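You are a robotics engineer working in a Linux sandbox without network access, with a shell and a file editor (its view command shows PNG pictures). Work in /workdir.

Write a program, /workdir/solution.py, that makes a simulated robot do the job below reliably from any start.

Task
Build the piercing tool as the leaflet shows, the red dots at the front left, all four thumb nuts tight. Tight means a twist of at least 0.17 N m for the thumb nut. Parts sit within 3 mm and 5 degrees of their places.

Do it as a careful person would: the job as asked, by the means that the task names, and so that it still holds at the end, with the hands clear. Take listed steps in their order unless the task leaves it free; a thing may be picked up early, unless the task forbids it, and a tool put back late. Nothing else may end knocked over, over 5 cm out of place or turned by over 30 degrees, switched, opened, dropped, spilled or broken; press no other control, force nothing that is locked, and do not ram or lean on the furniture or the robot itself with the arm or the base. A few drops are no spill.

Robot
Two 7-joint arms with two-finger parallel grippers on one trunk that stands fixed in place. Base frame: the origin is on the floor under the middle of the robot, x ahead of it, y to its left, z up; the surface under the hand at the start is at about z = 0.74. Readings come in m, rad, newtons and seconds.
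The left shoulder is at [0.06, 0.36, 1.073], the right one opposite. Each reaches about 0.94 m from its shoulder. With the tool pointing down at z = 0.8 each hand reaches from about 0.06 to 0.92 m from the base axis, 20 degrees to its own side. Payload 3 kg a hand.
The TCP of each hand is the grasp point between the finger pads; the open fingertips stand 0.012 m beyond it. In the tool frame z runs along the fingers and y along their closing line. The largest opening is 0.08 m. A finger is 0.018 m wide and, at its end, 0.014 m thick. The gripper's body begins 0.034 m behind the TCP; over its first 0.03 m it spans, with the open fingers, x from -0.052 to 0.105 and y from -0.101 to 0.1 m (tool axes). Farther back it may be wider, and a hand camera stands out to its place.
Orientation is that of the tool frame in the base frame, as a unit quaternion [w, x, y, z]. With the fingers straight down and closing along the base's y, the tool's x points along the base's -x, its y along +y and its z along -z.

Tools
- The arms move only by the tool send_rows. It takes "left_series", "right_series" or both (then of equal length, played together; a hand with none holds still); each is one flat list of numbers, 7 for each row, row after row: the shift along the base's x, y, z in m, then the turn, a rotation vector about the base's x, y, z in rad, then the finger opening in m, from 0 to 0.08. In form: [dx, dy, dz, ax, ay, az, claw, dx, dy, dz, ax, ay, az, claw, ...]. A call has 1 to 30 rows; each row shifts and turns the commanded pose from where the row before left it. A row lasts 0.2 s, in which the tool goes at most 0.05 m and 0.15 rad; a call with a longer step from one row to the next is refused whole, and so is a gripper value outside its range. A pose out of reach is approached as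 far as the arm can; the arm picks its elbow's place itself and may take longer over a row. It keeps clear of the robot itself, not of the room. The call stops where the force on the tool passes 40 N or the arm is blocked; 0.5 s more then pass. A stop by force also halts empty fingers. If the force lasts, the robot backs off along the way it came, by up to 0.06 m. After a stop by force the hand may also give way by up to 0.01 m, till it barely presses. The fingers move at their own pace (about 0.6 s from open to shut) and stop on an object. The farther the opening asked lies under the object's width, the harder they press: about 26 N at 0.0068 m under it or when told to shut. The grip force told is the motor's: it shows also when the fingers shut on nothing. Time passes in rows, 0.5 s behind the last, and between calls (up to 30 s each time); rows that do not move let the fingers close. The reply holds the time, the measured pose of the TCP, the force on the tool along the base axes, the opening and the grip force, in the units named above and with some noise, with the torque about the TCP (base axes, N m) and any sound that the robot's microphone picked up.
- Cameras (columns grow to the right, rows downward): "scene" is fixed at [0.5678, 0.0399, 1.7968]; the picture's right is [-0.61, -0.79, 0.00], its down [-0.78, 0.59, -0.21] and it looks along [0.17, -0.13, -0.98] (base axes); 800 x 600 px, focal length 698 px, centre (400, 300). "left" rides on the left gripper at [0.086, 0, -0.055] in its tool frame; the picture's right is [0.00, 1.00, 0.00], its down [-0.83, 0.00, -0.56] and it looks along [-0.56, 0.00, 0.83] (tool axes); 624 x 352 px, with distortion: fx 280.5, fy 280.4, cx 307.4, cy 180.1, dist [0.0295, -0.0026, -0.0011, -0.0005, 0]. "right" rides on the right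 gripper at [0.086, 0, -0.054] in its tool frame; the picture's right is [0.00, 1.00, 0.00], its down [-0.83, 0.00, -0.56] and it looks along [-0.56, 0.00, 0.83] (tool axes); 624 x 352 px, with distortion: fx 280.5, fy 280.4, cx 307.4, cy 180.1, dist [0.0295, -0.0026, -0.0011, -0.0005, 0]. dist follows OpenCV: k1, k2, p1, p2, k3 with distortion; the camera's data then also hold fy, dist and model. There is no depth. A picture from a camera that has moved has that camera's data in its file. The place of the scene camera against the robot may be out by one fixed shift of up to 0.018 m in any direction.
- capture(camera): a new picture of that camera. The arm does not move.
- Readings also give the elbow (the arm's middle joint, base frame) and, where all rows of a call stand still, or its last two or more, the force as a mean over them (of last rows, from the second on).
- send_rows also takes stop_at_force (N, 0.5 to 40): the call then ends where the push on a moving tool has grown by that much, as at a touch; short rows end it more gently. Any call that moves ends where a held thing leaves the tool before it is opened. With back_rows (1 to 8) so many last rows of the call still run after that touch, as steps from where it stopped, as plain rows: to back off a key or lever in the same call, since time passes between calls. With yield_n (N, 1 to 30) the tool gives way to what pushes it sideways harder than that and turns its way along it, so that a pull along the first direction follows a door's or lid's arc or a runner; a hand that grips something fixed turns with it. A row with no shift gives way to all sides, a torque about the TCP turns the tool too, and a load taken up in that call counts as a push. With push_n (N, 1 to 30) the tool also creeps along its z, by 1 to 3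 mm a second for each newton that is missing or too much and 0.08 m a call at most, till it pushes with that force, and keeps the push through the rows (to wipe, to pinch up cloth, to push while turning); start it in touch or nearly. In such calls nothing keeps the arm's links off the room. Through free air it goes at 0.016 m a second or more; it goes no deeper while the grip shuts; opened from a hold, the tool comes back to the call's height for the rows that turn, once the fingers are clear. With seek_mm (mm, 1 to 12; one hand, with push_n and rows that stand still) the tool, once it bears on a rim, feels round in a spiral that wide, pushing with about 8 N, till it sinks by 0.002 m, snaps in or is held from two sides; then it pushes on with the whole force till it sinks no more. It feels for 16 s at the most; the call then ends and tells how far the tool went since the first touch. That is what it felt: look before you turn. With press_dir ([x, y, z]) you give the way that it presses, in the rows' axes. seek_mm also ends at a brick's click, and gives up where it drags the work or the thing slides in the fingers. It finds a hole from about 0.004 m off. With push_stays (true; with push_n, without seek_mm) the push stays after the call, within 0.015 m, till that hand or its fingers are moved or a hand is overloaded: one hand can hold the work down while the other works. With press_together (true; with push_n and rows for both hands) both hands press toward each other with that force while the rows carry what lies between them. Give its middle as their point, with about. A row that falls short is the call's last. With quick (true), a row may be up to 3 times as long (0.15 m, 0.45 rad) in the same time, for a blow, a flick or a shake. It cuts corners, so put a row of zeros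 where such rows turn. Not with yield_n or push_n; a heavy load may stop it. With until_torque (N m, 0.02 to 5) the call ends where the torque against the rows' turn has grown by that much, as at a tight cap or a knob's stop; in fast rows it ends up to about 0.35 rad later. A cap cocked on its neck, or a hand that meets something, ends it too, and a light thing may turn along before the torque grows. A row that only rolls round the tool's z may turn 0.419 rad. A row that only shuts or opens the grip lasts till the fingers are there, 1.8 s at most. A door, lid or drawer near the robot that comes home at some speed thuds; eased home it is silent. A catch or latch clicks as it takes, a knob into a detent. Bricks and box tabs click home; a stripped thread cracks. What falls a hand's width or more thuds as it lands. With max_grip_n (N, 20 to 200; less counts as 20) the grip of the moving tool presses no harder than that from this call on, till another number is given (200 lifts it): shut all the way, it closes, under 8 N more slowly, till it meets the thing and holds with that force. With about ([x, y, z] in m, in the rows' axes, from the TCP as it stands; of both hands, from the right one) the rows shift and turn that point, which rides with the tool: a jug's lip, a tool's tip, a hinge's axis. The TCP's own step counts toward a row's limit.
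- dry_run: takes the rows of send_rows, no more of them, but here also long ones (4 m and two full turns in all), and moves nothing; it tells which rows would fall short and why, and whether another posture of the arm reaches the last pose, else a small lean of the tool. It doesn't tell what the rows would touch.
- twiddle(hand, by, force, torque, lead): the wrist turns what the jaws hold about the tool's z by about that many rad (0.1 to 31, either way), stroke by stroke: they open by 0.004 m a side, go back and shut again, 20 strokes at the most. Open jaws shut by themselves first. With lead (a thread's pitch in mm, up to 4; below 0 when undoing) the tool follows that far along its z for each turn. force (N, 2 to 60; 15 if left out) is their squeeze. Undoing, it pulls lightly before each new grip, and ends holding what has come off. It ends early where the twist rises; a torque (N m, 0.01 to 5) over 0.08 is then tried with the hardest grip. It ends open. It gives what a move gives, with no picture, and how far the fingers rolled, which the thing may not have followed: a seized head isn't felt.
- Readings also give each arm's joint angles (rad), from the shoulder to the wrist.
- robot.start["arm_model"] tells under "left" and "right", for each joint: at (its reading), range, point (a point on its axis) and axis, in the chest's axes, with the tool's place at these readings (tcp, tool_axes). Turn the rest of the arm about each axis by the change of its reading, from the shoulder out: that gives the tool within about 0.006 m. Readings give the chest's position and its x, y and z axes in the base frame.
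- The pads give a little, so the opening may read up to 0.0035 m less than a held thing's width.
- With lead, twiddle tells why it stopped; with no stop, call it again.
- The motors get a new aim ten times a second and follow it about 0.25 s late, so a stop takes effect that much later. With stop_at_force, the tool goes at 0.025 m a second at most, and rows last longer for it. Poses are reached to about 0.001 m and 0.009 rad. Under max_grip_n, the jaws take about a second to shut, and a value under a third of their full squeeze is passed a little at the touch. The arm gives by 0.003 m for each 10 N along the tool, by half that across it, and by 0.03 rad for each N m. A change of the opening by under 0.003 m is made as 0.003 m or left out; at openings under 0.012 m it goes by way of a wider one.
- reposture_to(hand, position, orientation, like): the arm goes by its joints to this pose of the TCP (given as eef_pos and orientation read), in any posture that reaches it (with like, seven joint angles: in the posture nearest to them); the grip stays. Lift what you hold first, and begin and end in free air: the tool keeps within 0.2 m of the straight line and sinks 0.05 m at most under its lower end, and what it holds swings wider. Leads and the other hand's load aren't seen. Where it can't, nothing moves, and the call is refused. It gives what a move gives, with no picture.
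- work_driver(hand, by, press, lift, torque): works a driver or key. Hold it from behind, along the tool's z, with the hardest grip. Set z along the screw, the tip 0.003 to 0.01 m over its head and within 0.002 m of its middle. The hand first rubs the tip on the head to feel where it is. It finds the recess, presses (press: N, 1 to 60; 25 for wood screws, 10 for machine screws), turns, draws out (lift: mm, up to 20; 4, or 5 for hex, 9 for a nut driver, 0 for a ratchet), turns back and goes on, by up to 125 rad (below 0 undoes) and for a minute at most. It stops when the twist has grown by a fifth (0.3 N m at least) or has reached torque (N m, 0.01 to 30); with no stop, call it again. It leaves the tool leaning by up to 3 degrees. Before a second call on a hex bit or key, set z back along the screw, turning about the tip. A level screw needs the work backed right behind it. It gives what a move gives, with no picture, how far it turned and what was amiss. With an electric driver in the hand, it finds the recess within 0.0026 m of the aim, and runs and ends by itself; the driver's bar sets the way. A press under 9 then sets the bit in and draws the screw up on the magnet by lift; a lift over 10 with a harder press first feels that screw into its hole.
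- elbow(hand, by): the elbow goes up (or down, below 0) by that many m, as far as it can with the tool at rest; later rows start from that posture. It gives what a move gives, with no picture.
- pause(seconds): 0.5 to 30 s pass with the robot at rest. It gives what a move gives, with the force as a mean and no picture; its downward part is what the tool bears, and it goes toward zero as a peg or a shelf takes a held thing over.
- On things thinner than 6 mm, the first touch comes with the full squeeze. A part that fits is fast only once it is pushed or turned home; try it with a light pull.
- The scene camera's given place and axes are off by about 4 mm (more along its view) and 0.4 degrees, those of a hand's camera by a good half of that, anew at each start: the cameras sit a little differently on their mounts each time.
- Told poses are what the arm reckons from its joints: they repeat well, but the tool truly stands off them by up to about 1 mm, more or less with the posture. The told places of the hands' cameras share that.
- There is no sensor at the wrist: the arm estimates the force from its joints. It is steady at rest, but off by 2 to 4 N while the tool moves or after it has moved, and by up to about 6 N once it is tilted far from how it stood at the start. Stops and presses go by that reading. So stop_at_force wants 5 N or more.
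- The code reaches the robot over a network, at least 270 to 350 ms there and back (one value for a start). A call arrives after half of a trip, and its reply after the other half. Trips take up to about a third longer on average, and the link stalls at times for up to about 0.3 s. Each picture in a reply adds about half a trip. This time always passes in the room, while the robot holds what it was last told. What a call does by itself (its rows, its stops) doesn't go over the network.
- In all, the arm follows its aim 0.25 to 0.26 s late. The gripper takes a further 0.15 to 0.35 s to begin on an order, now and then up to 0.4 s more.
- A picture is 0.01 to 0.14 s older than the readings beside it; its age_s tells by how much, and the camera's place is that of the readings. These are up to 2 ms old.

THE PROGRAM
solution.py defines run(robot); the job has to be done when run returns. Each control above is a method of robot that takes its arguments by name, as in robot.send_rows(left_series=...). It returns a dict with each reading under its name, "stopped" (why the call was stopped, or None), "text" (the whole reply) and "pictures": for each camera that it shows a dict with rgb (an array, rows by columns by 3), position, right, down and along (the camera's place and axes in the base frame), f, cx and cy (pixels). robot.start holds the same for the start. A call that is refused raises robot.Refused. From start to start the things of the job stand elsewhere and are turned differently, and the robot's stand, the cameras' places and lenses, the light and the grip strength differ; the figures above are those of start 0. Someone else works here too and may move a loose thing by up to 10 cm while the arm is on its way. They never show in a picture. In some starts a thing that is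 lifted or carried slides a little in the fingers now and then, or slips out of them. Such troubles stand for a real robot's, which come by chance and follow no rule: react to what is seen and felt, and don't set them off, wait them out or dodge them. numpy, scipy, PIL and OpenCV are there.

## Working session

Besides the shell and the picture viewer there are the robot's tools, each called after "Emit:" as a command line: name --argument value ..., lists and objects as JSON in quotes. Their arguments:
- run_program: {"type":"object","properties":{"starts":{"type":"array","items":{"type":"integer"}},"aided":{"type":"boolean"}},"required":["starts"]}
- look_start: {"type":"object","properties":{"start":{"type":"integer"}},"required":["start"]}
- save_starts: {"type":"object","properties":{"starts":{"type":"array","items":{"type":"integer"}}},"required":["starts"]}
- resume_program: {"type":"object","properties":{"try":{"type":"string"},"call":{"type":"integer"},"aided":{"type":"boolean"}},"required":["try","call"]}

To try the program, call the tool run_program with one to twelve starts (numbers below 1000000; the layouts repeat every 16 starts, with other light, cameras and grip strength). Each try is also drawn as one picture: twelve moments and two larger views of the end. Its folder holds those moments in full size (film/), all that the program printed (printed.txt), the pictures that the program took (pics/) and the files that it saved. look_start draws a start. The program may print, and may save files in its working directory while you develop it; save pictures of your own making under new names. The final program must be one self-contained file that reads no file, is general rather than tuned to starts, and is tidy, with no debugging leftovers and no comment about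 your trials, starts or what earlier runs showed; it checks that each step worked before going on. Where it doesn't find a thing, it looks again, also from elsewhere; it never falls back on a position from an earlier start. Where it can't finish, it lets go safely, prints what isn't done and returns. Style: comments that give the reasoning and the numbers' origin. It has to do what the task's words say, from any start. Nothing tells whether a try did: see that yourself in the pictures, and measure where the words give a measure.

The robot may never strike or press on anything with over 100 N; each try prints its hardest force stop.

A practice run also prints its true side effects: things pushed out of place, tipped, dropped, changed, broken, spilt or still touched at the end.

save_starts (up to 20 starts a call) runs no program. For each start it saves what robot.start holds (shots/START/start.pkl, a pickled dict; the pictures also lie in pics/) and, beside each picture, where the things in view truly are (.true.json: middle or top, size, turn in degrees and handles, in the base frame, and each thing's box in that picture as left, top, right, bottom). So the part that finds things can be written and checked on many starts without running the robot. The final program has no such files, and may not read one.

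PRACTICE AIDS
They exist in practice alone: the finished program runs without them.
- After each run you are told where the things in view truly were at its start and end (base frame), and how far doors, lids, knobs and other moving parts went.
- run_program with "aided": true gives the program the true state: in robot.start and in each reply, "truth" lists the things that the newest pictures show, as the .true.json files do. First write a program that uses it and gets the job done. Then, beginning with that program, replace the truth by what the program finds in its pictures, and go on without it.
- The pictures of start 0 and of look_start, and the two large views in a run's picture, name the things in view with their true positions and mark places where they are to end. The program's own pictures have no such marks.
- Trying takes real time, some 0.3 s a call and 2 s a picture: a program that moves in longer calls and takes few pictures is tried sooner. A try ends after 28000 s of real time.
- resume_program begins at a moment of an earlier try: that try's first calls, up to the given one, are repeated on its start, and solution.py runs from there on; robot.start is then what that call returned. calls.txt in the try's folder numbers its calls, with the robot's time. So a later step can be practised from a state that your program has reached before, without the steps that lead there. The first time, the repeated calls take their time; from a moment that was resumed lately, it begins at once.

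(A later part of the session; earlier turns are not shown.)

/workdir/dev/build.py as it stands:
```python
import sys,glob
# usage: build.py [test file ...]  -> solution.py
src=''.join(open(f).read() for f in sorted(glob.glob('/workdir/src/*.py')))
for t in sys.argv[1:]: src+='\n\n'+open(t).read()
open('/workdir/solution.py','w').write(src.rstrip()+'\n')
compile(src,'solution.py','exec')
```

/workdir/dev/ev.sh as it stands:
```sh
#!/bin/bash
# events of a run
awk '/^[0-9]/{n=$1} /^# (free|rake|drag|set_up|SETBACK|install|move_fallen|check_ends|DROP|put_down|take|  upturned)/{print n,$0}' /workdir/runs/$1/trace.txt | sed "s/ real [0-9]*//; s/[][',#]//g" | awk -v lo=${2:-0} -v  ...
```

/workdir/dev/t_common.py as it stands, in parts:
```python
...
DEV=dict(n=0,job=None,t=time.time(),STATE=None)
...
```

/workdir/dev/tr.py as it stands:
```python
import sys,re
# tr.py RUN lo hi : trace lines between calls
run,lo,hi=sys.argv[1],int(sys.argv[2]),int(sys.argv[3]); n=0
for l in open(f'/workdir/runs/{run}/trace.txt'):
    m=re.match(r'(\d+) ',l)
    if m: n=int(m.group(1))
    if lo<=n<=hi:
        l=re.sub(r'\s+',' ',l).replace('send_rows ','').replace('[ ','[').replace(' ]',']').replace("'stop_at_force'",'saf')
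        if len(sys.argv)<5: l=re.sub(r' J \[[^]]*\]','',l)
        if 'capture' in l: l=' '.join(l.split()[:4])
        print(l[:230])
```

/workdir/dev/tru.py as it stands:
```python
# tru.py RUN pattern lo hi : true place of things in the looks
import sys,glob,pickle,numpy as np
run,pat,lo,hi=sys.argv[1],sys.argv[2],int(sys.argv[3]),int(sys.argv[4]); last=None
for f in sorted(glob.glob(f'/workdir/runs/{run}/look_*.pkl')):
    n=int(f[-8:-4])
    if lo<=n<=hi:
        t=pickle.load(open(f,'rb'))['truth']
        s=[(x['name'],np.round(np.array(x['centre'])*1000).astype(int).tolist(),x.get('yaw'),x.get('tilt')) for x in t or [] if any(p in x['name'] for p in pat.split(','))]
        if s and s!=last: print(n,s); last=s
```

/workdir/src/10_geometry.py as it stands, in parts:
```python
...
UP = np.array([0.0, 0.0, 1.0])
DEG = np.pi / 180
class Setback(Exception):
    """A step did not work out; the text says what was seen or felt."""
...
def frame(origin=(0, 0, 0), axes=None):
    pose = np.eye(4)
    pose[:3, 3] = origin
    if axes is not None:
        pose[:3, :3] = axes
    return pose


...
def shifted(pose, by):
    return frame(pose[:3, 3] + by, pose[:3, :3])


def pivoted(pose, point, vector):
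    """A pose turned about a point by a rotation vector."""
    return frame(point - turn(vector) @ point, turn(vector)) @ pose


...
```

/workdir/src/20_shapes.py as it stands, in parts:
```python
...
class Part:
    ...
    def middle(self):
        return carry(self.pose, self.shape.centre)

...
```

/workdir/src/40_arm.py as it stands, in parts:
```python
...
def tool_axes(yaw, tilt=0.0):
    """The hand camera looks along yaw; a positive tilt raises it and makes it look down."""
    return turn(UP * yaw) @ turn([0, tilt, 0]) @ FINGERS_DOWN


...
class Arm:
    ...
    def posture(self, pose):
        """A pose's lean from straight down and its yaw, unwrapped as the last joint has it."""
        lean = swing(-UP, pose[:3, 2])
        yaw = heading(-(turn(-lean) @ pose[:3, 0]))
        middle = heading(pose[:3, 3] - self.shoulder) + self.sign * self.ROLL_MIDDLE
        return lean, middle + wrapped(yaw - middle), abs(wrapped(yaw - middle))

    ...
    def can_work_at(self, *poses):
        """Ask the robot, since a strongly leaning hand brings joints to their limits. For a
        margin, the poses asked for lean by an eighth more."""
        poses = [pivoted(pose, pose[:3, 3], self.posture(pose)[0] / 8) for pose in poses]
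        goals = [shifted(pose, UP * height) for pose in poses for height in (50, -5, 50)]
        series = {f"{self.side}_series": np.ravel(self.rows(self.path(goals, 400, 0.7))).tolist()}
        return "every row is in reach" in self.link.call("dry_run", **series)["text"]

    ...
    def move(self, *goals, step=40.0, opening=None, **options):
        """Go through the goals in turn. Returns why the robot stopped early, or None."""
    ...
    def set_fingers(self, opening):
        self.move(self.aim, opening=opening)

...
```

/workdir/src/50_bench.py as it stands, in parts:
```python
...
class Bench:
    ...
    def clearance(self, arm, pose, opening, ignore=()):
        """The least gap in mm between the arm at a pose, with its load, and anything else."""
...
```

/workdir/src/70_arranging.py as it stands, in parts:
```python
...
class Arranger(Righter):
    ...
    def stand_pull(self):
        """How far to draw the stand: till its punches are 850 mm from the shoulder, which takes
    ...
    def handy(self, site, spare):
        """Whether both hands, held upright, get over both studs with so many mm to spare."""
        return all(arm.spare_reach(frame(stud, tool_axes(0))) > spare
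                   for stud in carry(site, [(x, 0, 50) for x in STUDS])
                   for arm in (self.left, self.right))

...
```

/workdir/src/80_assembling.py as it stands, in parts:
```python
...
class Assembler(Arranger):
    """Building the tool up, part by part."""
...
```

View /workdir/runs/063_start77/film.png

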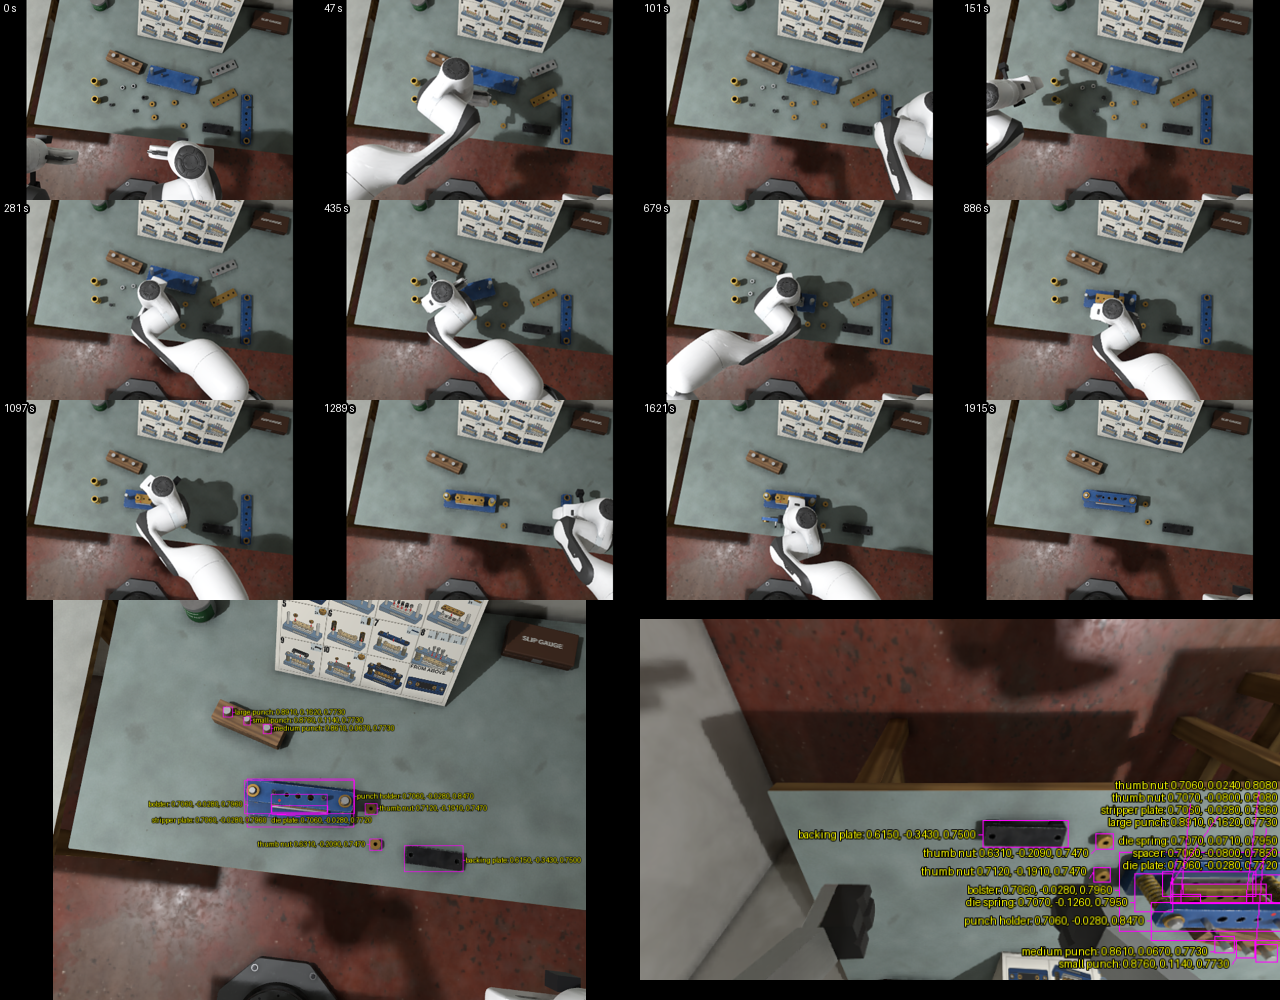

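```bash
cd /workdir && cp -r src src_bak4 && cat > dev/t_stress2.py <<'E'
ATTEMPTS=6; DEV['max']=2200
def stress():
    S=dict(rng=None,done=set())
    take=Assembler.take
    def take2(self,arm,part,tool):
        if S['rng'] is None: S['rng']=np.random.default_rng(int(abs(part.middle.sum())*1000))
        take(self,arm,part,tool); r=S['rng']
        if not part.shape.round and part not in S['done'] and self.stand_pull().any()==False and self.handy(self.bolster.pose,5) and r.random()<0.8:
            S['done'].add(part)
            at=arm.aim[:3,3]; to=self.bolster.middle
            p=at+(to-at)*r.uniform(0.1,0.45); p[2]=r.uniform(880,910); p[0]=np.clip(p[0],660,760)
            up=shifted(arm.aim,UP*(p[2]-at[2])); there=frame(p,tool_axes(arm.posture(up)[1]))
            arm.move(up,there,step=25)
            for _ in range(20):
                v=there[:3,0]*r.choice([-1,1])*r.uniform(55,70)*DEG+there[:3,1]*r.uniform(-15,15)*DEG
                goal=pivoted(there,p,v)
                if self.clearance(arm,goal,50)>8 and self.clearance(arm,pivoted(there,p,v/2),50)>8 and arm.can_work_at(goal): arm.move(goal); break
            arm.set_fingers(80); DEV['log']('# DROP',part.name); print('DROP',part.name,DEV['n'],end=' ')
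            arm.move(shifted(arm.aim,-40*arm.aim[:3,2]+30*UP),shifted(there,UP*40))
            raise Setback('dev')
    Assembler.take=take2
    Assembler.tighten=lambda self,seat: None
    import builtins
    def pr(*a,**k):
        if not str(a[0]).startswith(('in place','setback: dev')) or 'upper right' in a[0]: builtins.print(DEV['n'],*a,**k)
    globals()['print']=pr
stress()
E
python3 dev/build.py dev/t_common.py dev/t_stress2.py
```

```text
(no output)
```

Emit:
run_program --starts '[132,133,134,135,136,137]' --aided true

```text
start 132: the program ran to its end; ended at 2104 s after 1071 calls; force stops 0; side effects: none; picture: runs/064_start132/film.png
truly, at the start (base frame, m): bolster middle [0.752, -0.096, 0.796], turned -93.0 degrees; die plate middle [0.865, -0.299, 0.747], turned -74.0 degrees; small die button middle [0.66, 0.177, 0.751], turned -114.0 degrees; small punch middle [0.851, 0.026, 0.773], turned -84.0 degrees; medium die button middle [0.78, 0.077, 0.751], turned -112.0 degrees; medium punch middle [0.856, -0.024, 0.773], turned -84.0 degrees; large die button middle [0.849, 0.152, 0.751], turned -101.0 degrees; large punch middle [0.845, 0.076, 0.773], turned -84.0 degrees; spacer middle [0.583, -0.036, 0.746], turned -125.0 degrees; spacer middle [0.608, 0.103, 0.746], turned -89.0 degrees; stripper plate middle [0.782, -0.32, 0.745], turned -98.0 degrees; die spring middle [0.615, 0.17, 0.77], turned -78.0 degrees; die spring middle [0.731, 0.185, 0.77], turned -67.0 degrees; punch holder middle [0.822, -0.51, 0.761], turned 28.0 degrees; backing plate middle [0.686, -0.342, 0.75], turned -105.0 degrees; thumb nut middle [0.668, 0.03, 0.747], turned -123.0 degrees
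truly, at the end (base frame, m): bolster middle [0.675, -0.052, 0.796], turned -88.0 degrees; die plate middle [0.676, -0.052, 0.772], turned -88.0 degrees; small punch middle [0.674, -0.026, 0.823], turned 31.0 degrees; medium punch middle [0.675, -0.05, 0.823], turned 13.0 degrees; large punch middle [0.676, -0.077, 0.823], turned -22.0 degrees; spacer middle [0.678, -0.104, 0.785], turned -25.0 degrees; stripper plate middle [0.676, -0.052, 0.796], turned -88.0 degrees; die spring middle [0.679, -0.15, 0.795], turned 122.0 degrees; die spring middle [0.671, 0.048, 0.795], turned -76.0 degrees; punch holder middle [0.675, -0.052, 0.847], turned -88.0 degrees; backing plate middle [0.675, -0.052, 0.85], turned -88.0 degrees; thumb nut middle [0.674, 0.0, 0.815], turned 122.0 degrees; thumb nut middle [0.674, 0.0, 0.874], turned 160.0 degrees; thumb nut middle [0.677, -0.104, 0.815], turned -170.0 degrees; thumb nut middle [0.677, -0.104, 0.873], turned 162.0 degrees
211 DROP stripper plate 211 303 DROP die plate 303 554 setback: the large die button does not show where it should be
845 DROP punch holder 845 1064 in place: upper right thumb nut
1064 all is built

start 133: the program ran to its end; ended at 1873 s after 1037 calls; force stops 0; side effects: none; picture: runs/064_start133/film.png
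truly, at the start (base frame, m): bolster middle [0.765, -0.135, 0.796], turned -104.0 degrees; die plate middle [0.901, -0.229, 0.747], turned -110.0 degrees; small die button middle [0.815, 0.198, 0.751], turned -90.0 degrees; small punch middle [0.879, 0.108, 0.773], turned -86.0 degrees; medium die button middle [0.817, 0.088, 0.751], turned -80.0 degrees; medium punch middle [0.883, 0.059, 0.773], turned -86.0 degrees; large die button middle [0.791, 0.029, 0.751], turned -57.0 degrees; large punch middle [0.876, 0.158, 0.773], turned -86.0 degrees; spacer middle [0.748, 0.092, 0.746], turned -101.0 degrees; spacer middle [0.584, 0.05, 0.746], turned -55.0 degrees; stripper plate middle [0.765, -0.374, 0.745], turned -121.0 degrees; die spring middle [0.691, 0.173, 0.77], turned -113.0 degrees; die spring middle [0.785, 0.25, 0.77], turned -63.0 degrees; punch holder middle [0.726, -0.511, 0.761], turned 15.0 degrees; backing plate middle [0.626, -0.362, 0.75], turned -109.0 degrees; thumb nut middle [0.667, -0.008, 0.747], turned -77.0 degrees
truly, at the end (base frame, m): bolster middle [0.704, -0.025, 0.796], turned -87.0 degrees; die plate middle [0.704, -0.025, 0.772], turned -87.0 degrees; small die button middle [0.703, 0.001, 0.776], turned 140.0 degrees; small punch middle [0.855, 0.116, 0.773], turned -86.0 degrees; medium die button middle [0.704, -0.023, 0.776], turned -150.0 degrees; medium punch middle [0.853, 0.066, 0.773], turned -93.0 degrees; large die button middle [0.706, -0.05, 0.776], turned 61.0 degrees; large punch middle [0.859, 0.166, 0.773], turned -94.0 degrees; spacer middle [0.707, -0.077, 0.785], turned -37.0 degrees; spacer middle [0.702, 0.027, 0.785], turned -65.0 degrees; stripper plate middle [0.791, -0.209, 0.745], turned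 -115.0 degrees; die spring middle [0.691, 0.173, 0.77], turned -113.0 degrees; die spring middle [0.785, 0.25, 0.77], turned -63.0 degrees; punch holder middle [0.726, -0.511, 0.761], turned 15.0 degrees; backing plate middle [0.626, -0.362, 0.75], turned -109.0 degrees; thumb nut middle [0.61, -0.009, 0.747], turned -77.0 degrees
59 setback: what was held has slipped out
565 DROP stripper plate 565 654 setback: what was held has slipped out
655 setback: what was held has slipped out
938 setback: no hand can bring the stripper plate to its seat
1029 setback: what was held has slipped out
1030 setback: what was held has slipped out
1030 giving up: 6 attempts have failed
1030 not done: stripper plate, lower left thumb nut, lower right thumb nut, left die spring, right die spring, punch holder, small punch, medium punch, large punch, backing plate, upper left thumb nut, upper right thumb nut

start 134: the program ran to its end; ended at 1349 s after 674 calls; force stops 0; side effects: none; picture: runs/064_start134/film.png
truly, at the start (base frame, m): bolster middle [0.773, -0.11, 0.796], turned -73.0 degrees; die plate middle [0.93, -0.307, 0.747], turned -87.0 degrees; small die button middle [0.753, 0.143, 0.751], turned -58.0 degrees; small punch middle [0.911, 0.161, 0.773], turned -127.0 degrees; medium die button middle [0.803, 0.048, 0.751], turned -101.0 degrees; medium punch middle [0.881, 0.121, 0.773], turned -127.0 degrees; large die button middle [0.648, 0.003, 0.751], turned -87.0 degrees; large punch middle [0.941, 0.201, 0.773], turned -127.0 degrees; spacer middle [0.804, 0.11, 0.746], turned -88.0 degrees; spacer middle [0.697, 0.073, 0.746], turned -91.0 degrees; stripper plate middle [0.816, -0.345, 0.745], turned -82.0 degrees; die spring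 middle [0.598, 0.227, 0.77], turned -76.0 degrees; die spring middle [0.741, 0.232, 0.77], turned -110.0 degrees; punch holder middle [0.751, -0.479, 0.761], turned 2.0 degrees; backing plate middle [0.713, -0.339, 0.75], turned -87.0 degrees; thumb nut middle [0.614, -0.041, 0.747], turned -74.0 degrees
truly, at the end (base frame, m): bolster middle [0.691, -0.051, 0.796], turned -86.0 degrees; die plate middle [0.821, -0.348, 0.747], turned 122.0 degrees; small die button middle [0.753, 0.143, 0.751], turned -58.0 degrees; small punch middle [0.875, 0.17, 0.773], turned -127.0 degrees; medium die button middle [0.803, 0.048, 0.751], turned -101.0 degrees; medium punch middle [0.839, 0.136, 0.773], turned -137.0 degrees; large die button middle [0.6, 0.021, 0.751], turned -96.0 degrees; large punch middle [0.913, 0.204, 0.773], turned -138.0 degrees; spacer middle [0.79, 0.191, 0.746], turned -108.0 degrees; spacer middle [0.67, 0.13, 0.746], turned -101.0 degrees; stripper plate middle [0.631, -0.339, 0.745], turned -94.0 degrees; die spring middle [0.598, 0.227, 0.77], turned -76.0 degrees; die spring middle [0.741, 0.232, 0.77], turned -110.0 degrees; punch holder middle [0.751, -0.479, 0.761], turned 2.0 degrees; backing plate middle [0.713, -0.339, 0.75], turned -87.0 degrees; thumb nut middle [0.614, -0.041, 0.747], turned -74.0 degrees
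188 DROP stripper plate 188 247 setback: the die plate does not show where it should be
358 DROP die plate 358 430 setback: what was held has slipped out
523 setback: the right arm did not get to its goal (None)
666 setback: what was held has slipped out
666 giving up: 6 attempts have failed
666 not done: die plate, small die button, medium die button, large die button, left spacer, right spacer, stripper plate, lower left thumb nut, lower right thumb nut, left die spring, right die spring, punch holder, small punch, medium punch, large punch, backing plate, upper left thumb nut, upper right thumb nut
667 while drawing back: what was held has slipped out

start 135: the program ran to its end; ended at 1874 s after 945 calls; force stops 0; side effects: none; picture: runs/064_start135/film.png
truly, at the start (base frame, m): bolster middle [0.798, -0.103, 0.796], turned -61.0 degrees; die plate middle [0.868, -0.315, 0.747], turned -84.0 degrees; small die button middle [0.672, 0.067, 0.751], turned -92.0 degrees; small punch middle [0.868, 0.135, 0.773], turned -96.0 degrees; medium die button middle [0.744, 0.095, 0.751], turned -89.0 degrees; medium punch middle [0.863, 0.085, 0.773], turned -96.0 degrees; large die button middle [0.771, 0.137, 0.751], turned -56.0 degrees; large punch middle [0.872, 0.185, 0.773], turned -96.0 degrees; spacer middle [0.735, 0.048, 0.746], turned -110.0 degrees; spacer middle [0.665, 0.158, 0.746], turned -89.0 degrees; stripper plate middle [0.763, -0.316, 0.745], turned -110.0 degrees; die spring middle [0.653, 0.107, 0.77], turned -93.0 degrees; die spring middle [0.8, 0.252, 0.77], turned -95.0 degrees; punch holder middle [0.821, -0.482, 0.761], turned -18.0 degrees; backing plate middle [0.639, -0.306, 0.75], turned -86.0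 degrees; thumb nut middle [0.622, -0.025, 0.747], turned -62.0 degrees
truly, at the end (base frame, m): bolster middle [0.696, -0.048, 0.796], turned -89.0 degrees; die plate middle [0.696, -0.049, 0.772], turned -89.0 degrees; small punch middle [0.695, -0.022, 0.823], turned -2.0 degrees; medium punch middle [0.695, -0.046, 0.823], turned -13.0 degrees; large punch middle [0.696, -0.073, 0.823], turned -35.0 degrees; spacer middle [0.697, -0.101, 0.785], turned -129.0 degrees; stripper plate middle [0.696, -0.049, 0.796], turned -89.0 degrees; die spring middle [0.693, 0.052, 0.795], turned -94.0 degrees; die spring middle [0.698, -0.147, 0.795], turned 105.0 degrees; punch holder middle [0.696, -0.048, 0.847], turned -89.0 degrees; backing plate middle [0.695, -0.048, 0.85], turned -89.0 degrees; thumb nut middle [0.695, 0.004, 0.815], turned 63.0 degrees; thumb nut middle [0.697, -0.1, 0.815], turned 33.0 degrees; thumb nut middle [0.696, -0.1, 0.873], turned 141.0 degrees; thumb nut middle [0.695, 0.004, 0.873], turned 128.0 degrees
217 DROP stripper plate 217 302 DROP die plate 302 679 DROP punch holder 679 859 setback: what was held has slipped out
938 in place: upper right thumb nut
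938 all is built

start 136: the program ran to its end; ended at 2710 s after 1442 calls; force stops 0; side effects: none; picture: runs/064_start136/film.png
truly, at the start (base frame, m): bolster middle [0.755, -0.094, 0.796], turned -100.0 degrees; die plate middle [0.896, -0.21, 0.747], turned -103.0 degrees; small die button middle [0.673, 0.057, 0.751], turned -58.0 degrees; small punch middle [0.88, 0.048, 0.773], turned -101.0 degrees; medium die button middle [0.79, 0.077, 0.751], turned -89.0 degrees; medium punch middle [0.87, -0.001, 0.773], turned -101.0 degrees; large die button middle [0.812, 0.126, 0.751], turned -95.0 degrees; large punch middle [0.89, 0.097, 0.773], turned -101.0 degrees; spacer middle [0.754, 0.124, 0.746], turned -99.0 degrees; spacer middle [0.647, 0.132, 0.746], turned -77.0 degrees; stripper plate middle [0.77, -0.366, 0.745], turned -94.0 degrees; die spring middle [0.833, 0.2, 0.77], turned -51.0 degrees; die spring middle [0.708, 0.175, 0.77], turned -114.0 degrees; punch holder middle [0.776, -0.514, 0.761], turned -19.0 degrees; backing plate middle [0.642, -0.36, 0.75], turned -101.0 degrees; thumb nut middle [0.618, -0.129, 0.747], turned -68.0 degrees
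truly, at the end (base frame, m): bolster middle [0.691, -0.047, 0.796], turned -87.0 degrees; die plate middle [0.691, -0.047, 0.772], turned -87.0 degrees; small punch middle [0.845, 0.06, 0.773], turned -101.0 degrees; medium punch middle [0.825, 0.013, 0.773], turned -114.0 degrees; large punch middle [0.866, 0.104, 0.773], turned -115.0 degrees; spacer middle [0.694, -0.099, 0.785], turned 83.0 degrees; stripper plate middle [0.691, -0.048, 0.796], turned -87.0 degrees; die spring middle [0.696, -0.145, 0.795], turned -142.0 degrees; die spring middle [0.684, 0.052, 0.795], turned -125.0 degrees; punch holder middle [0.756, -0.284, 0.768], turned -15.0 degrees; backing plate middle [0.642, -0.36, 0.75], turned -101.0 degrees; thumb nut middle [0.688, 0.005, 0.815], turned -128.0 degrees; thumb nut middle [0.694, -0.099, 0.815], turned 166.0 degrees; thumb nut middle [0.727, -0.243, 0.75], turned -80.0 degrees; thumb nut middle [0.645, -0.216, 0.747], turned -62.0 degrees
217 DROP die plate 217 378 setback: what was held has slipped out
476 setback: what was held has slipped out
644 setback: what was held has slipped out
824 DROP stripper plate 824 890 setback: what was held has slipped out
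969 setback: the thumb nut did not come up
970 setback: what was held has slipped out
1122 DROP punch holder 1122 1189 setback: the fingers met something on the way to the punch holder
1253 setback: the fingers met something on the way to the punch holder
1313 setback: the fingers met something on the way to the punch holder
1374 setback: the fingers met something on the way to the punch holder
1435 setback: the fingers met something on the way to the punch holder
1435 giving up: 6 attempts have failed
1435 not done: punch holder, small punch, medium punch, large punch, backing plate, upper left thumb nut, upper right thumb nut

start 137: the program ran to its end; ended at 2572 s after 1387 calls; force stops 1, the hardest at 40 N; side effects: press backing was dropped, not set down; press holder was dropped, not set down; press die was dropped, not set down; press stripper was dropped, not set down; picture: runs/064_start137/film.png
truly, at the start (base frame, m): bolster middle [0.823, -0.123, 0.796], turned -83.0 degrees; die plate middle [0.923, -0.346, 0.747], turned -82.0 degrees; small die button middle [0.776, 0.069, 0.751], turned -101.0 degrees; small punch middle [0.898, 0.128, 0.773], turned -73.0 degrees; medium die button middle [0.702, 0.016, 0.751], turned -99.0 degrees; medium punch middle [0.912, 0.081, 0.773], turned -73.0 degrees; large die button middle [0.82, 0.151, 0.751], turned -66.0 degrees; large punch middle [0.883, 0.176, 0.773], turned -73.0 degrees; spacer middle [0.624, 0.012, 0.746], turned -57.0 degrees; spacer middle [0.741, 0.131, 0.746], turned -56.0 degrees; stripper plate middle [0.854, -0.338, 0.745], turned -87.0 degrees; die spring middle [0.709, 0.257, 0.77], turned -119.0 degrees; die spring middle [0.647, 0.223, 0.77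], turned -64.0 degrees; punch holder middle [0.793, -0.51, 0.761], turned 24.0 degrees; backing plate middle [0.666, -0.351, 0.75], turned -111.0 degrees; thumb nut middle [0.621, -0.144, 0.747], turned -99.0 degrees
truly, at the end (base frame, m): bolster middle [0.693, -0.049, 0.796], turned -87.0 degrees; die plate middle [0.694, -0.05, 0.772], turned -87.0 degrees; small punch middle [0.692, -0.023, 0.823], turned 39.0 degrees; medium punch middle [0.693, -0.047, 0.823], turned 6.0 degrees; large punch middle [0.695, -0.074, 0.823], turned -24.0 degrees; spacer middle [0.696, -0.101, 0.785], turned 64.0 degrees; stripper plate middle [0.693, -0.05, 0.796], turned -87.0 degrees; die spring middle [0.698, -0.147, 0.795], turned 71.0 degrees; die spring middle [0.688, 0.05, 0.795], turned -74.0 degrees; punch holder middle [0.693, -0.049, 0.847], turned -87.0 degrees; backing plate middle [0.606, -0.248, 0.75], turned -104.0 degrees; thumb nut middle [0.691, 0.002, 0.815], turned 159.0 degrees; thumb nut middle [0.6, -0.051, 0.747], turned -47.0 degrees; thumb nut middle [0.59, 0.059, 0.747], turned -85.0 degrees; thumb nut middle [0.696, -0.101, 0.815], turned 99.0 degrees
80 setback: the medium die button does not show where it should be
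249 STOP 249 stopped in row 8 (left hand): the force on the tool passed its limit at 40 N (the readings are from after the 
329 DROP stripper plate 329 417 DROP die plate 417 884 DROP punch holder 884 1062 DROP backing plate 1062 1127 setback: the fingers met something on the way to the backing plate
1190 setback: the fingers met something on the way to the backing plate
1256 setback: the fingers met something on the way to the backing plate
1316 setback: the fingers met something on the way to the backing plate
1380 setback: the fingers met something on the way to the backing plate
1380 giving up: 6 attempts have failed
1380 not done: backing plate, upper left thumb nut, upper right thumb nut
```

```bash
cd /workdir; echo == 133; bash dev/ev.sh 064_start133 560; python3 dev/tru.py 064_start133 stripper 560 1100; echo == 134; bash dev/ev.sh 064_start134 350; python3 dev/tru.py 064_start134 "die plate" 350 700
```

```text
== 133
636 [('stripper plate', [790, -210, 758], -112.0, 180)]
643 [('stripper plate', [790, -209, 745], -112.0, 180)]
664 [('stripper plate', [794, -211, 745], -112.0, 180)]
723 [('stripper plate', [790, -209, 757], -112.0, 180)]
730 [('stripper plate', [791, -209, 745], -112.0, 180)]
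746 [('stripper plate', [790, -209, 756], -112.0, 180)]
753 [('stripper plate', [791, -209, 745], -112.0, 180)]
768 [('stripper plate', [790, -209, 756], -112.0, 180)]
775 [('stripper plate', [791, -209, 745], -112.0, 180)]
790 [('stripper plate', [790, -210, 757], -112.0, 180)]
812 [('stripper plate', [790, -209, 756], -113.0, 179)]
819 [('stripper plate', [791, -209, 745], -113.0, 180)]
836 [('stripper plate', [790, -210, 757], -113.0, 180)]
843 [('stripper plate', [791, -210, 745], -113.0, 180)]
860 [('stripper plate', [790, -210, 757], -113.0, 180)]
885 [('stripper plate', [790, -209, 757], -113.0, 180)]
892 [('stripper plate', [790, -210, 745], -113.0, 180)]
907 [('stripper plate', [790, -209, 756], -113.0, 180)]
914 [('stripper plate', [791, -209, 745], -113.0, 180)]
929 [('stripper plate', [789, -209, 756], -113.0, 180)]
936 [('stripper plate', [791, -207, 745], -113.0, 180)]
1008 [('stripper plate', [790, -209, 757], -113.0, 180)]
== 134
368 [('die plate', [812, -134, 747], -94.0, 180)]
501 [('die plate', [810, -298, 814], -142.0, 90)]
508 [('die plate', [810, -298, 803], -91.0, 90)]
530 [('die plate', [789, -569, 815], -152.0, 91)]
537 [('die plate', [792, -569, 803], -1.0, 90)]
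601 [('die plate', [820, -349, 760], 119.0, 1)]
608 [('die plate', [820, -349, 747], 119.0, 0)]
```

```bash
cd /workdir && head -3 runs/064_start133/trace.txt | cut -c1-150; for r in 132 133 134 135 136 137; do sed -i 's/^[0-9]* //' runs/064_start$r/trace.txt; done; sed -i 's/builtins.print(DEV\[.n.\],\*a,\*\*k)/builtins.print(*([] if k else [DEV["n"]]),*a,**k)/' dev/t_stress2.py; echo == 133; bash dev/ev.sh 064_start133 560 760;  python3 dev/tr.py 064_start133 644 656 | grep -v support | cut -c1-200; echo == 134; bash dev/ev.sh 064_start134 350; python3 dev/tr.py 064_start134 420 431 | grep -v support | cut -c1-200
```

```text
0 # survey [] real 0
1 1 2.6 send_rows l 6 [-130.9  189.4  -24.9] 80.0  -> [ 400.2  449.9 1049.7] F [-0.7, -0.8, 0.5] w 80.0 0.1 J [-0.1 -0.6 -0.2  2.7 -0.1  1.  -0.2]  
2 2 4.2 send_rows r 4 [ 44.64 152.1  -77.1 ] 80.0  -> [ 655.3 -110.3  960.8] F [0.2, -0.3, 1.4] w 80.0 0.0 J [ 0.2  0.5  0.2  1.6 -0.   1.2  0.4]  
== 133
565  DROP stripper plate
566  SETBACK dev
620  install stripper plate
620  free stripper plate
620  set_up stripper plate 
622  take right stripper plate 
632  put_down right  
645  free stripper plate
645  set_up stripper plate 
647  take right stripper plate 
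654  SETBACK what was held has slipped out
655  SETBACK what was held has slipped out
709  install stripper plate
709  free stripper plate
709  set_up stripper plate 
711  take right stripper plate 
719  put_down right  
732  free stripper plate
732  set_up stripper plate 
734  take right stripper plate 
742  put_down right  
755  free stripper plate
755  set_up stripper plate 
757  take right stripper plate 
644 1183.8 r 14 [-390.17 -240.17 253.] 80.0 -> [400.1 -449.9 1049.7] F [1.0, 1.4, -0.7] w 79.8 0.0 
645 1185.4 reposture_to r 1 [0. 0. 0.] 0.0 {'like': [0.091, 0.068, 0.087, 2.072, -0.009, 1.004, 0.182], 'position': [0.4001, -0.4499, 1.0497], 'orientation': [0.003, 0.002, 1.0, 0.0]} -> [400.3 -450.2
# free ['stripper plate'] real 967 
# set_up ['stripper plate', ''] real 967 
646 1185.4 dry_run r 4 [389.95 240.28 -246.1] 80.0 -> [400.3 -450.2 1049.6] F [-0.9, -0.1, -0.3] w 79.8 0.0 {'every row is in reach': ''} 
647 1185.4 dry_run r 7 [389.7 240.2 -246.1] 80.0 -> [400.3 -450.2 1049.6] F [-0.9, -0.1, -0.3] w 79.8 0.0 {'every row is in reach': ''} 
# take ['right', 'stripper plate', ''] real 968 
648 1189.9 r 12 [389.95 240.28 -226.6] 80.0 -> [790. -210. 822.6] F [-1.2, 0.9, -0.9] w 79.8 0.0 
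649 1191.5 r 2 [0. 0. -19.5] 80.0 {saf: 15} -> [790.2 -209.8 803.6] F [-0.5, 0.7, -0.3] w 79.8 0.1 
650 1191.5 capture r
651 1194.3 r 1 [0. 0. 0.] 50.0 -> [790.2 -209.9 803.4] F [-0.5, 0.7, -0.3] w 50.0 0.0 
652 1197.9 r 14 [-0.18 -0.01 -50.] 50.0 {saf: 10} -> [790.2 -210.2 752.9] F [-0.5, 0.9, 1.3] w 50.0 0.1 
653 1199.8 r 1 [0. 0. 0.] 0.0 -> [790.2 -210.1 752.8] F [-1.2, 0.9, 2.1] w 39.9 38.7 
654 1201.7 r 3 [0. 0. 15.] 0.0 -> [790.5 -209.9 767.6] F [-0.4, 0.5, -0.8] w 17.6 0.0 stopped in row 3 (right hand): the held thing left the tool; the commanded pose is now the measured one 
# SETBACK what was held has slipped out 
# let_go ['left'] real 979 
655 1202.3 l 1 [0. 0. 0.] 80.0 -> [401.5 449.7 1050.4] F [0.2, -1.1, 1.4] w 79.8 0.0 stopped in row 1 (right hand): the held thing left the tool; the commanded pose is now the measured one 
# SETBACK what was held has slipped out 
# let_go ['left'] real 980 
656 1203.3 l 1 [0. 0. 0.] 80.0 -> [401.6 449.7 1050.4] F [0.1, -1.1, 1.2] w 79.8 0.0 
== 134
358  DROP die plate
359  SETBACK dev
417  install die plate
417  free die plate
417  set_up die plate 
419  take right die plate 
428  put_down right  
430  SETBACK what was held has slipped out
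485  install die plate
485  free die plate
485  set_up die plate 
487  take right die plate 
497  put_down right  
510  free die plate
510  set_up die plate 
512  take right die plate 
520  put_down right  
523  SETBACK the right arm did not get to its goal (None)
527  put_down right  
586  install die plate
586  free die plate
586  set_up die plate 
588  take right die plate 
597  put_down right  
657  take right die plate 
666  SETBACK what was held has slipped out
666  SETBACK 6 attempts have failed
667  SETBACK what was held has slipped out
420 821.4 l 27 [-411.09 314.85 93.21] 80.0 -> [400.8 449.6 1050.1] F [0.7, -1.2, -0.5] w 80.0 0.1 
421 825.1 r 13 [411.93 315.33 -196.] 80.0 -> [811.1 -131.6 853.7] F [-0.2, 2.4, 0.5] w 79.8 0.1 
422 827.2 r 3 [0.83 -3.07 -29.7] 80.0 {saf: 15} -> [812. -135.3 824.4] F [0.1, 2.3, 1.3] w 79.8 0.0 
423 827.2 capture r
424 830.5 r 1 [0. 0. 0.] 54.0 -> [812.1 -135.4 824.5] F [0.2, 2.2, 1.2] w 54.0 0.1 
425 835.1 r 19 [-0.08 -0.77 -70.] 54.0 {saf: 10} -> [812.8 -136.7 753.8] F [-0.3, 2.1, 0.7] w 54.0 0.0 
426 836.1 r 1 [-0.95 1.26 0.2] 54.0 -> [811.2 -135.4 753.7] F [0.4, 1.8, 0.2] w 54.0 0.1 
427 838.1 r 1 [0. 0. 0.] 0.0 -> [811.1 -135.4 753.7] F [-0.1, 2.8, 0.6] w 44.1 33.2 
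428 839.7 r 3 [0. 0. 15.] 0.0 -> [811.2 -135.5 768.2] F [-0.6, 2.8, -4.6] w 44.1 32.8 
# put_down ['right', '', ''] real 679 
429 841.1 r 3 [0. 0. 66.7] 0.0 -> [811.5 -135.6 835.2] F [0.0, 1.8, -4.2] w 44.1 32.9 
430 842.9 r 3 [-1.85 -74.57 0.] 0.0 -> [809.7 -209.9 835.9] F [0.7, 2.3, 0.5] w 0.0 0.0 stopped in row 3 (right hand): the held thing left the tool; the commanded pose is now the measured one 
# SETBACK what was held has slipped out 
# let_go ['left'] real 682 
431 843.9 l 1 [0. 0. 0.] 80.0 -> [400.7 449.7 1050.1] F [1.0, -1.7, -0.2] w 80.0 0.1 
```

```bash
cd /workdir && python3 dev/tr.py 064_start134 510 527 j | grep -v support | cut -c1-220; echo == 136; bash dev/ev.sh 064_start136 1120 1260; python3 dev/tru.py 064_start136 "holder" 1120 1500;  python3 dev/tr.py 064_start136 1180 1189 | grep -v support | cut -c1-200; echo == 137; bash dev/ev.sh 064_start137 1060 1200; python3 dev/tru.py 064_start137 "backing" 1060 1500;  python3 dev/tr.py 064_start137 1119 1127 | cut -c1-200
```

```text
510 1016.0 reposture_to r 1 [0. 0. 0.] 0.0 {'like': [0.223, 0.007, 0.073, 2.089, 0.002, 1.049, 0.298], 'position': [0.4006, -0.4507, 1.0497], 'orientation': [-0.002, -0.003, 1.0, -0.001]} -> [400.9 -450.4 1050.2] F [-0.1
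# free ['die plate'] real 842 
# set_up ['die plate', ''] real 842 
511 1016.0 dry_run r 5 [408.82 138.48 -191.35] 80.0 -> [400.9 -450.4 1050.2] F [-0.1, 1.9, 1.2] w 80.0 0.0 J [-0.3 -0.6 0.1 2.7 0. 1. -0.3] {'every row is in reach': ''} 
512 1016.0 dry_run r 10 [409.16 156.25 -241.2] 80.0 -> [400.9 -450.4 1050.2] F [-0.1, 1.9, 1.2] w 80.0 0.0 J [-0.3 -0.6 0.1 2.7 0. 1. -0.3] {'every row is in reach': ''} 
# take ['right', 'die plate', ''] real 843 
513 1021.5 r 14 [408.82 138.48 -151.35] 80.0 -> [809.1 -312.1 898.9] F [0.6, 2.1, -0.5] w 80.0 0.1 J [-0.2 0.9 0.2 1.2 0.7 1.2 -2.] 
514 1022.8 r 1 [0. 0. -10.] 80.0 {saf: 15} -> [809. -312.3 889.3] F [-1.3, 2.5, 0.0] w 80.0 0.1 J [-0.2 0.9 0.2 1.2 0.7 1.2 -2.] 
515 1022.8 capture r
516 1026.6 r 1 [0. 0. 0.] 54.0 -> [809.1 -312.4 888.6] F [-0.9, 2.0, -0.2] w 54.0 0.1 J [-0.2 0.9 0.2 1.2 0.7 1.2 -2.] 
517 1031.6 r 21 [0.05 1.6 -80.] 54.0 {saf: 10} -> [809.6 -310.1 807.7] F [-0.1, 2.9, 0.0] w 54.0 0.0 J [-0.2 1.1 0.2 1.1 0.7 1.1 -2.] 
518 1032.6 r 1 [0.17 -0.23 1.15] 54.0 -> [809.3 -310.4 808.9] F [0.2, 2.9, -0.3] w 54.0 0.0 J [-0.2 1.1 0.2 1.1 0.7 1.1 -2.] 
519 1034.5 r 1 [0. 0. 0.] 0.0 -> [809.5 -310.5 808.9] F [0.4, 2.7, 0.1] w 44.1 32.8 J [-0.2 1.1 0.2 1.1 0.7 1.1 -2.] 
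520 1036.0 r 3 [0. 0. 15.] 0.0 -> [809.8 -310.3 823.3] F [0.3, 4.0, -7.1] w 44.1 33.0 J [-0.2 1.1 0.2 1.1 0.7 1.1 -2.] 
# put_down ['right', '', ''] real 855 
521 1037.1 r 1 [0. 0. 17.32] 0.0 -> [809.6 -311.1 840.4] F [-0.2, 2.0, -5.9] w 44.1 32.8 J [-0.2 1. 0.2 1.2 0.7 1.2 -2.] 
522 1040.5 r 13 [0.29 16.23 0.] 0.0 -> [810.1 -295.6 840.9] F [-1.4, 2.6, -3.1] w 44.1 33.0 J [0.5 1.2 -0.5 1. -0.3 1.3 -1.2] 
523 1044.1 r 6 [-0.04 1.5 -69.73] 0.0 {saf: 15} -> [811. -289.3 776.2] F [-1.2, 2.0, -2.9] w 44.1 32.9 J [0.5 1.3 -0.5 0.8 -0.3 1.3 -1.1] {'the right forearm leant on something, up to 22 N': ''} 
# SETBACK the right arm did not get to its goal (None) 
# let_go ['left'] real 863 
524 1045.2 l 1 [0. 0. 0.] 80.0 -> [398.4 447.5 1048.1] F [-0.2, -0.7, -0.5] w 80.0 0.1 J [-0.7 -0.7 0.5 2.7 0.3 1.1 -0.5] {'the right forearm leant on something, up to 21 N': ''} 
525 1046.2 l 1 [0. 0. 0.] 80.0 -> [398.4 447.5 1048.1] F [-0.2, -0.7, -0.5] w 80.0 0.1 J [-0.7 -0.7 0.5 2.7 0.3 1.1 -0.5] {'the right forearm leant on something, up to 20 N': ''} 
# let_go ['right'] real 865 
526 1053.1 r 30 [0. 0. 119.9] 0.0 {saf: 20} -> [809.2 -292.9 892.] F [-0.8, 2.9, -3.2] w 44.1 33.1 J [0.5 1.1 -0.5 1. -0.3 1.3 -1.2] {'the right forearm leant on something, up to 24 N': ''} 
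527 1054.1 r 1 [0. 0. 4.] 0.0 {saf: 20} -> [810. -292.4 895.6] F [-1.4, 2.2, -3.5] w 44.1 32.8 J [0.5 1.1 -0.5 1. -0.3 1.3 -1.2] 
# put_down ['right', '', ''] real 873 
== 136
1122  DROP punch holder
1123  SETBACK dev
1181  install punch holder
1181  free punch holder
1181  set_up punch holder 
1183  take right punch holder 
1189  SETBACK the fingers met something on the way to the punch holder
1245  install punch holder
1245  free punch holder
1245  set_up punch holder 
1247  take right punch holder 
1253  SETBACK the fingers met something on the way to the punch holder
1132 [('punch holder', [756, -284, 768], -15.0, 22)]
1180 2160.0 l 5 [123.73 -156.47 0.] 80.0 -> [795.8 108.4 931.6] F [2.3, 2.2, -0.5] w 80.1 0.0 
1181 2160.0 capture l
# install ['punch holder'] real 1766 
# shows_on ['punch holder', '', ''] real 1766 
# seen False 
# choose ['punch holder'] real 1767 
# free ['punch holder'] real 1767 
# set_up ['punch holder', ''] real 1767 
1182 2160.0 dry_run r 4 [357.27 168.48 -238.89] 80.0 -> [400.2 -449.7 1051.4] F [1.1, 3.4, -2.3] w 79.8 0.0 {'every row is in reach': ''} 
1183 2160.0 dry_run r 7 [420. 90. -246.] 80.0 -> [400.2 -449.7 1051.4] F [1.1, 3.4, -2.3] w 79.8 0.0 {'every row is in reach': ''} 
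# take ['right', 'punch holder', ''] real 1778 
1184 2197.7 l 29 [-395.57 341.89 118.21] 80.0 -> [400.9 450.2 1051.] F [2.3, -2.1, 0.2] w 80.1 0.1 
1185 2201.6 r 11 [357.27 168.48 -227.] 80.0 -> [758. -281.5 826.] F [2.5, 3.8, -4.7] w 79.8 0.2 
1186 2203.7 r 2 [-0.73 -0.02 -14.89] 80.0 {saf: 15} -> [757. -282.1 810.2] F [0.6, 4.9, -3.8] w 79.8 0.0 
1187 2203.7 capture r
1188 2207.6 r 1 [0. 0. 0.] 69.4 -> [757. -282.1 810.1] F [0.7, 5.0, -3.9] w 68.9 0.2 
1189 2211.2 r 14 [-0.1 0.02 -50.] 69.4 {saf: 10} -> [756.9 -281.2 768.2] F [0.0, 4.3, -3.5] w 68.9 0.1 stopped in row 14 (right hand): the force on the tool changed by as much as was asked; the comman
# SETBACK the fingers met something on the way to the punch holder 
# let_go ['left'] real 1790 
== 137
1062  DROP backing plate
1063  SETBACK dev
1119  install backing plate
1119  free backing plate
1119  set_up backing plate 
1121  take right backing plate 
1127  SETBACK the fingers met something on the way to the backing plate
1182  install backing plate
1182  free backing plate
1182  set_up backing plate 
1184  take right backing plate 
1190  SETBACK the fingers met something on the way to the backing plate
1073 [('backing plate', [606, -248, 750], -104.0, 180)]
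1119 2056.0 capture l
# install ['backing plate'] real 1804 
# shows_on ['backing plate', '', ''] real 1804 
# seen False 
# choose ['backing plate'] real 1804 
# free ['backing plate'] real 1804 
# set_up ['backing plate', ''] real 1804 
1120 2056.0 dry_run r 5 [206.82 208.25 -243.52] 80.0 -> [398.6 -448. 1050.9] F [-3.0, 0.1, 0.2] w 79.9 0.0 {'every row is in reach': ''} 
1121 2056.0 dry_run r 10 [208.35 183.22 -191.] 80.0 -> [398.6 -448. 1050.9] F [-3.0, 0.1, 0.2] w 79.9 0.0 {'every row is in reach': ''} 
# take ['right', 'backing plate', ''] real 1817 
1122 2093.3 l 27 [-411.09 314.85 93.21] 80.0 -> [399.9 448.5 1049.9] F [-0.5, -0.3, -1.2] w 79.9 0.0 
1123 2096.5 r 12 [206.82 208.25 -227.] 80.0 -> [604.6 -239.1 823.3] F [-1.1, -0.5, -1.9] w 79.9 0.0 
1124 2097.9 r 2 [2.22 -2.65 -16.82] 80.0 {saf: 15} -> [607.1 -241.5 806.9] F [-0.1, -0.2, -2.7] w 79.9 0.0 
1125 2097.9 capture r
# support backing plate [0.68 0.86] [605.96 -247.11 759.] 
# support backing plate [0.68 0.86] [605.95 -247.11 759.] 
# support backing plate [0.69 0.86] [605.95 -247.1 759.] 
# support backing plate [0.29 0.88] [605.57 -246.75 759.] 
# support backing plate [0.27 0.73] [605.99 -246.66 759.] 
# support backing plate [0.17 0.67] [604.1 -246.99 759.] 
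# support backing plate [0.15 0.64] [605.64 -246.71 759.] 
# support backing plate [0.33 0.95] [607.45 -241.72 759.] 
# support backing plate [0.35 0.95] [607.33 -241.49 759.] 
# support backing plate [0.34 0.95] [608.09 -241.73 759.] 
# support backing plate [0.16 0.89] [607.23 -240.44 759.] 
# support backing plate [0.27 0.92] [607.2 -240.53 759.] 
# support backing plate [0.17 0.65] [606.58 -240.29 759.] 
# support backing plate [0.18 0.63] [607.52 -240.57 759.] 
# support backing plate [0.24 0.94] [604.07 -255.99 759.] 
# support backing plate [0.24 0.97] [604.39 -255.01 759.] 
# support backing plate [0.23 0.91] [604.9 -255.14 759.] 
# support backing plate [0.18 0.92] [605.1 -254.9 759.] 
# support backing plate [0.17 0.88] [603.52 -254.05 759.] 
# support backing plate [0.12 0.62] [604.36 -254.72 759.] 
# support backing plate [0.09 0.64] [604.19 -253.16 759.] 
# support backing plate [0.3 0.93] [609.97 -231.89 759.] 
# support backing plate [0.34 0.93] [609.95 -231.67 759.] 
# support backing plate [0.3 0.96] [610.12 -232. 759.] 
# support backing plate [0.17 0.91] [610.55 -230.85 759.] 
# support backing plate [0.24 0.93] [608.4 -230.55 759.] 
# support backing plate [0.15 0.64] [608.29 -231. 759.] 
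# support backing plate [0.14 0.69] [608.96 -229.28 759.] 
# support backing plate [0.27 0.92] [601.92 -263.96 759.] 
# support backing plate [0.26 0.94] [601.73 -264.7 759.] 
# support backing plate [0.2 0.92] [602. -264.32 759.] 
# support backing plate [0.13 0.92] [600.9 -263.57 759.] 
# support backing plate [0.17 0.86] [602.56 -263.13 759.] 
# support backing plate [0.12 0.5] [601.29 -261.89 759.] 
# support backing plate [0.13 0.7] [601.77 -263.03 759.] 
# support backing plate [0.68 0.86] [605.95 -247.1 759.] 
# support backing plate [0.68 0.86] [605.95 -247.11 759.] 
# support backing plate [0.68 0.86] [605.95 -247.1 759.] 
# support backing plate [0.69 0.86] [605.95 -247.1 759.] 
# support backing plate [0.68 0.86] [605.96 -247.1 759.] 
# support backing plate [0.68 0.86] [605.95 -247.11 759.] 
# support backing plate [0.52 0.86] [606.75 -247.21 759.] 
# support backing plate [0.68 0.86] [605.95 -247.1 759.] 
# support backing plate [0.68 0.86] [605.95 -247.1 759.] 
# support backing plate [0.68 0.86] [605.95 -247.1 759.] 
# support backing plate [0.68 0.86] [605.96 -247.11 759.] 
# support backing plate [0.68 0.86] [605.95 -247.11 759.] 
# support backing plate [0.15 0.75] [605.37 -238.99 759.] 
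# support backing plate [0.26 0.83] [607.15 -246.31 759.] 
# support backing plate [0.68 0.86] [605.95 -247.11 759.] 
# support backing plate [0.68 0.86] [605.95 -247.11 759.] 
# support backing plate [0.69 0.86] [605.95 -247.11 759.] 
# support backing plate [0.68 0.86] [605.95 -247.11 759.] 
# support backing plate [0.68 0.86] [605.95 -247.11 759.] 
# support backing plate [0.17 0.65] [605.06 -248.83 759.] 
# support backing plate [0.25 0.85] [605.17 -246.72 759.] 
# support backing plate [0.34 0.93] [610.02 -232.04 759.] 
# support backing plate [0.33 0.93] [610.02 -232.06 759.] 
# support backing plate [0.3 0.93] [609.99 -231.91 759.] 
# support backing plate [0.33 0.93] [610.03 -232.06 759.] 
# support backing plate [0.33 0.93] [609.96 -232.04 759.] 
# support backing plate [0.29 0.91] [609.91 -231.91 759.] 
# support backing plate [0.27 0.88] [609.38 -228.72 759.] 
# support backing plate [0.26 0.94] [601.72 -264.69 759.] 
# support backing plate [0.26 0.94] [601.72 -264.69 759.] 
# support backing plate [0.26 0.94] [601.73 -264.68 759.] 
# support backing plate [0.26 0.94] [601.72 -264.69 759.] 
# support backing plate [0.18 0.86] [603.34 -263.95 759.] 
# support backing plate [0.12 0.52] [600.51 -262.28 759.] 
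# support backing plate [0.17 0.88] [602.71 -263.18 759.] 
1126 2100.7 r 1 [0. 0. 0.] 50.0 -> [607. -241.4 807.] F [-0.3, -0.3, -2.7] w 49.9 0.1 
1127 2103.6 r 14 [0.58 0.47 -50.] 50.0 {saf: 10} -> [608.4 -241.5 777.9] F [-4.6, 0.2, 0.5] w 49.9 0.1 stopped in row 11 (right hand): the force on the tool changed by as much as was asked; the comman
# SETBACK the fingers met something on the way to the backing plate 
# let_go ['left'] real 1828 
```

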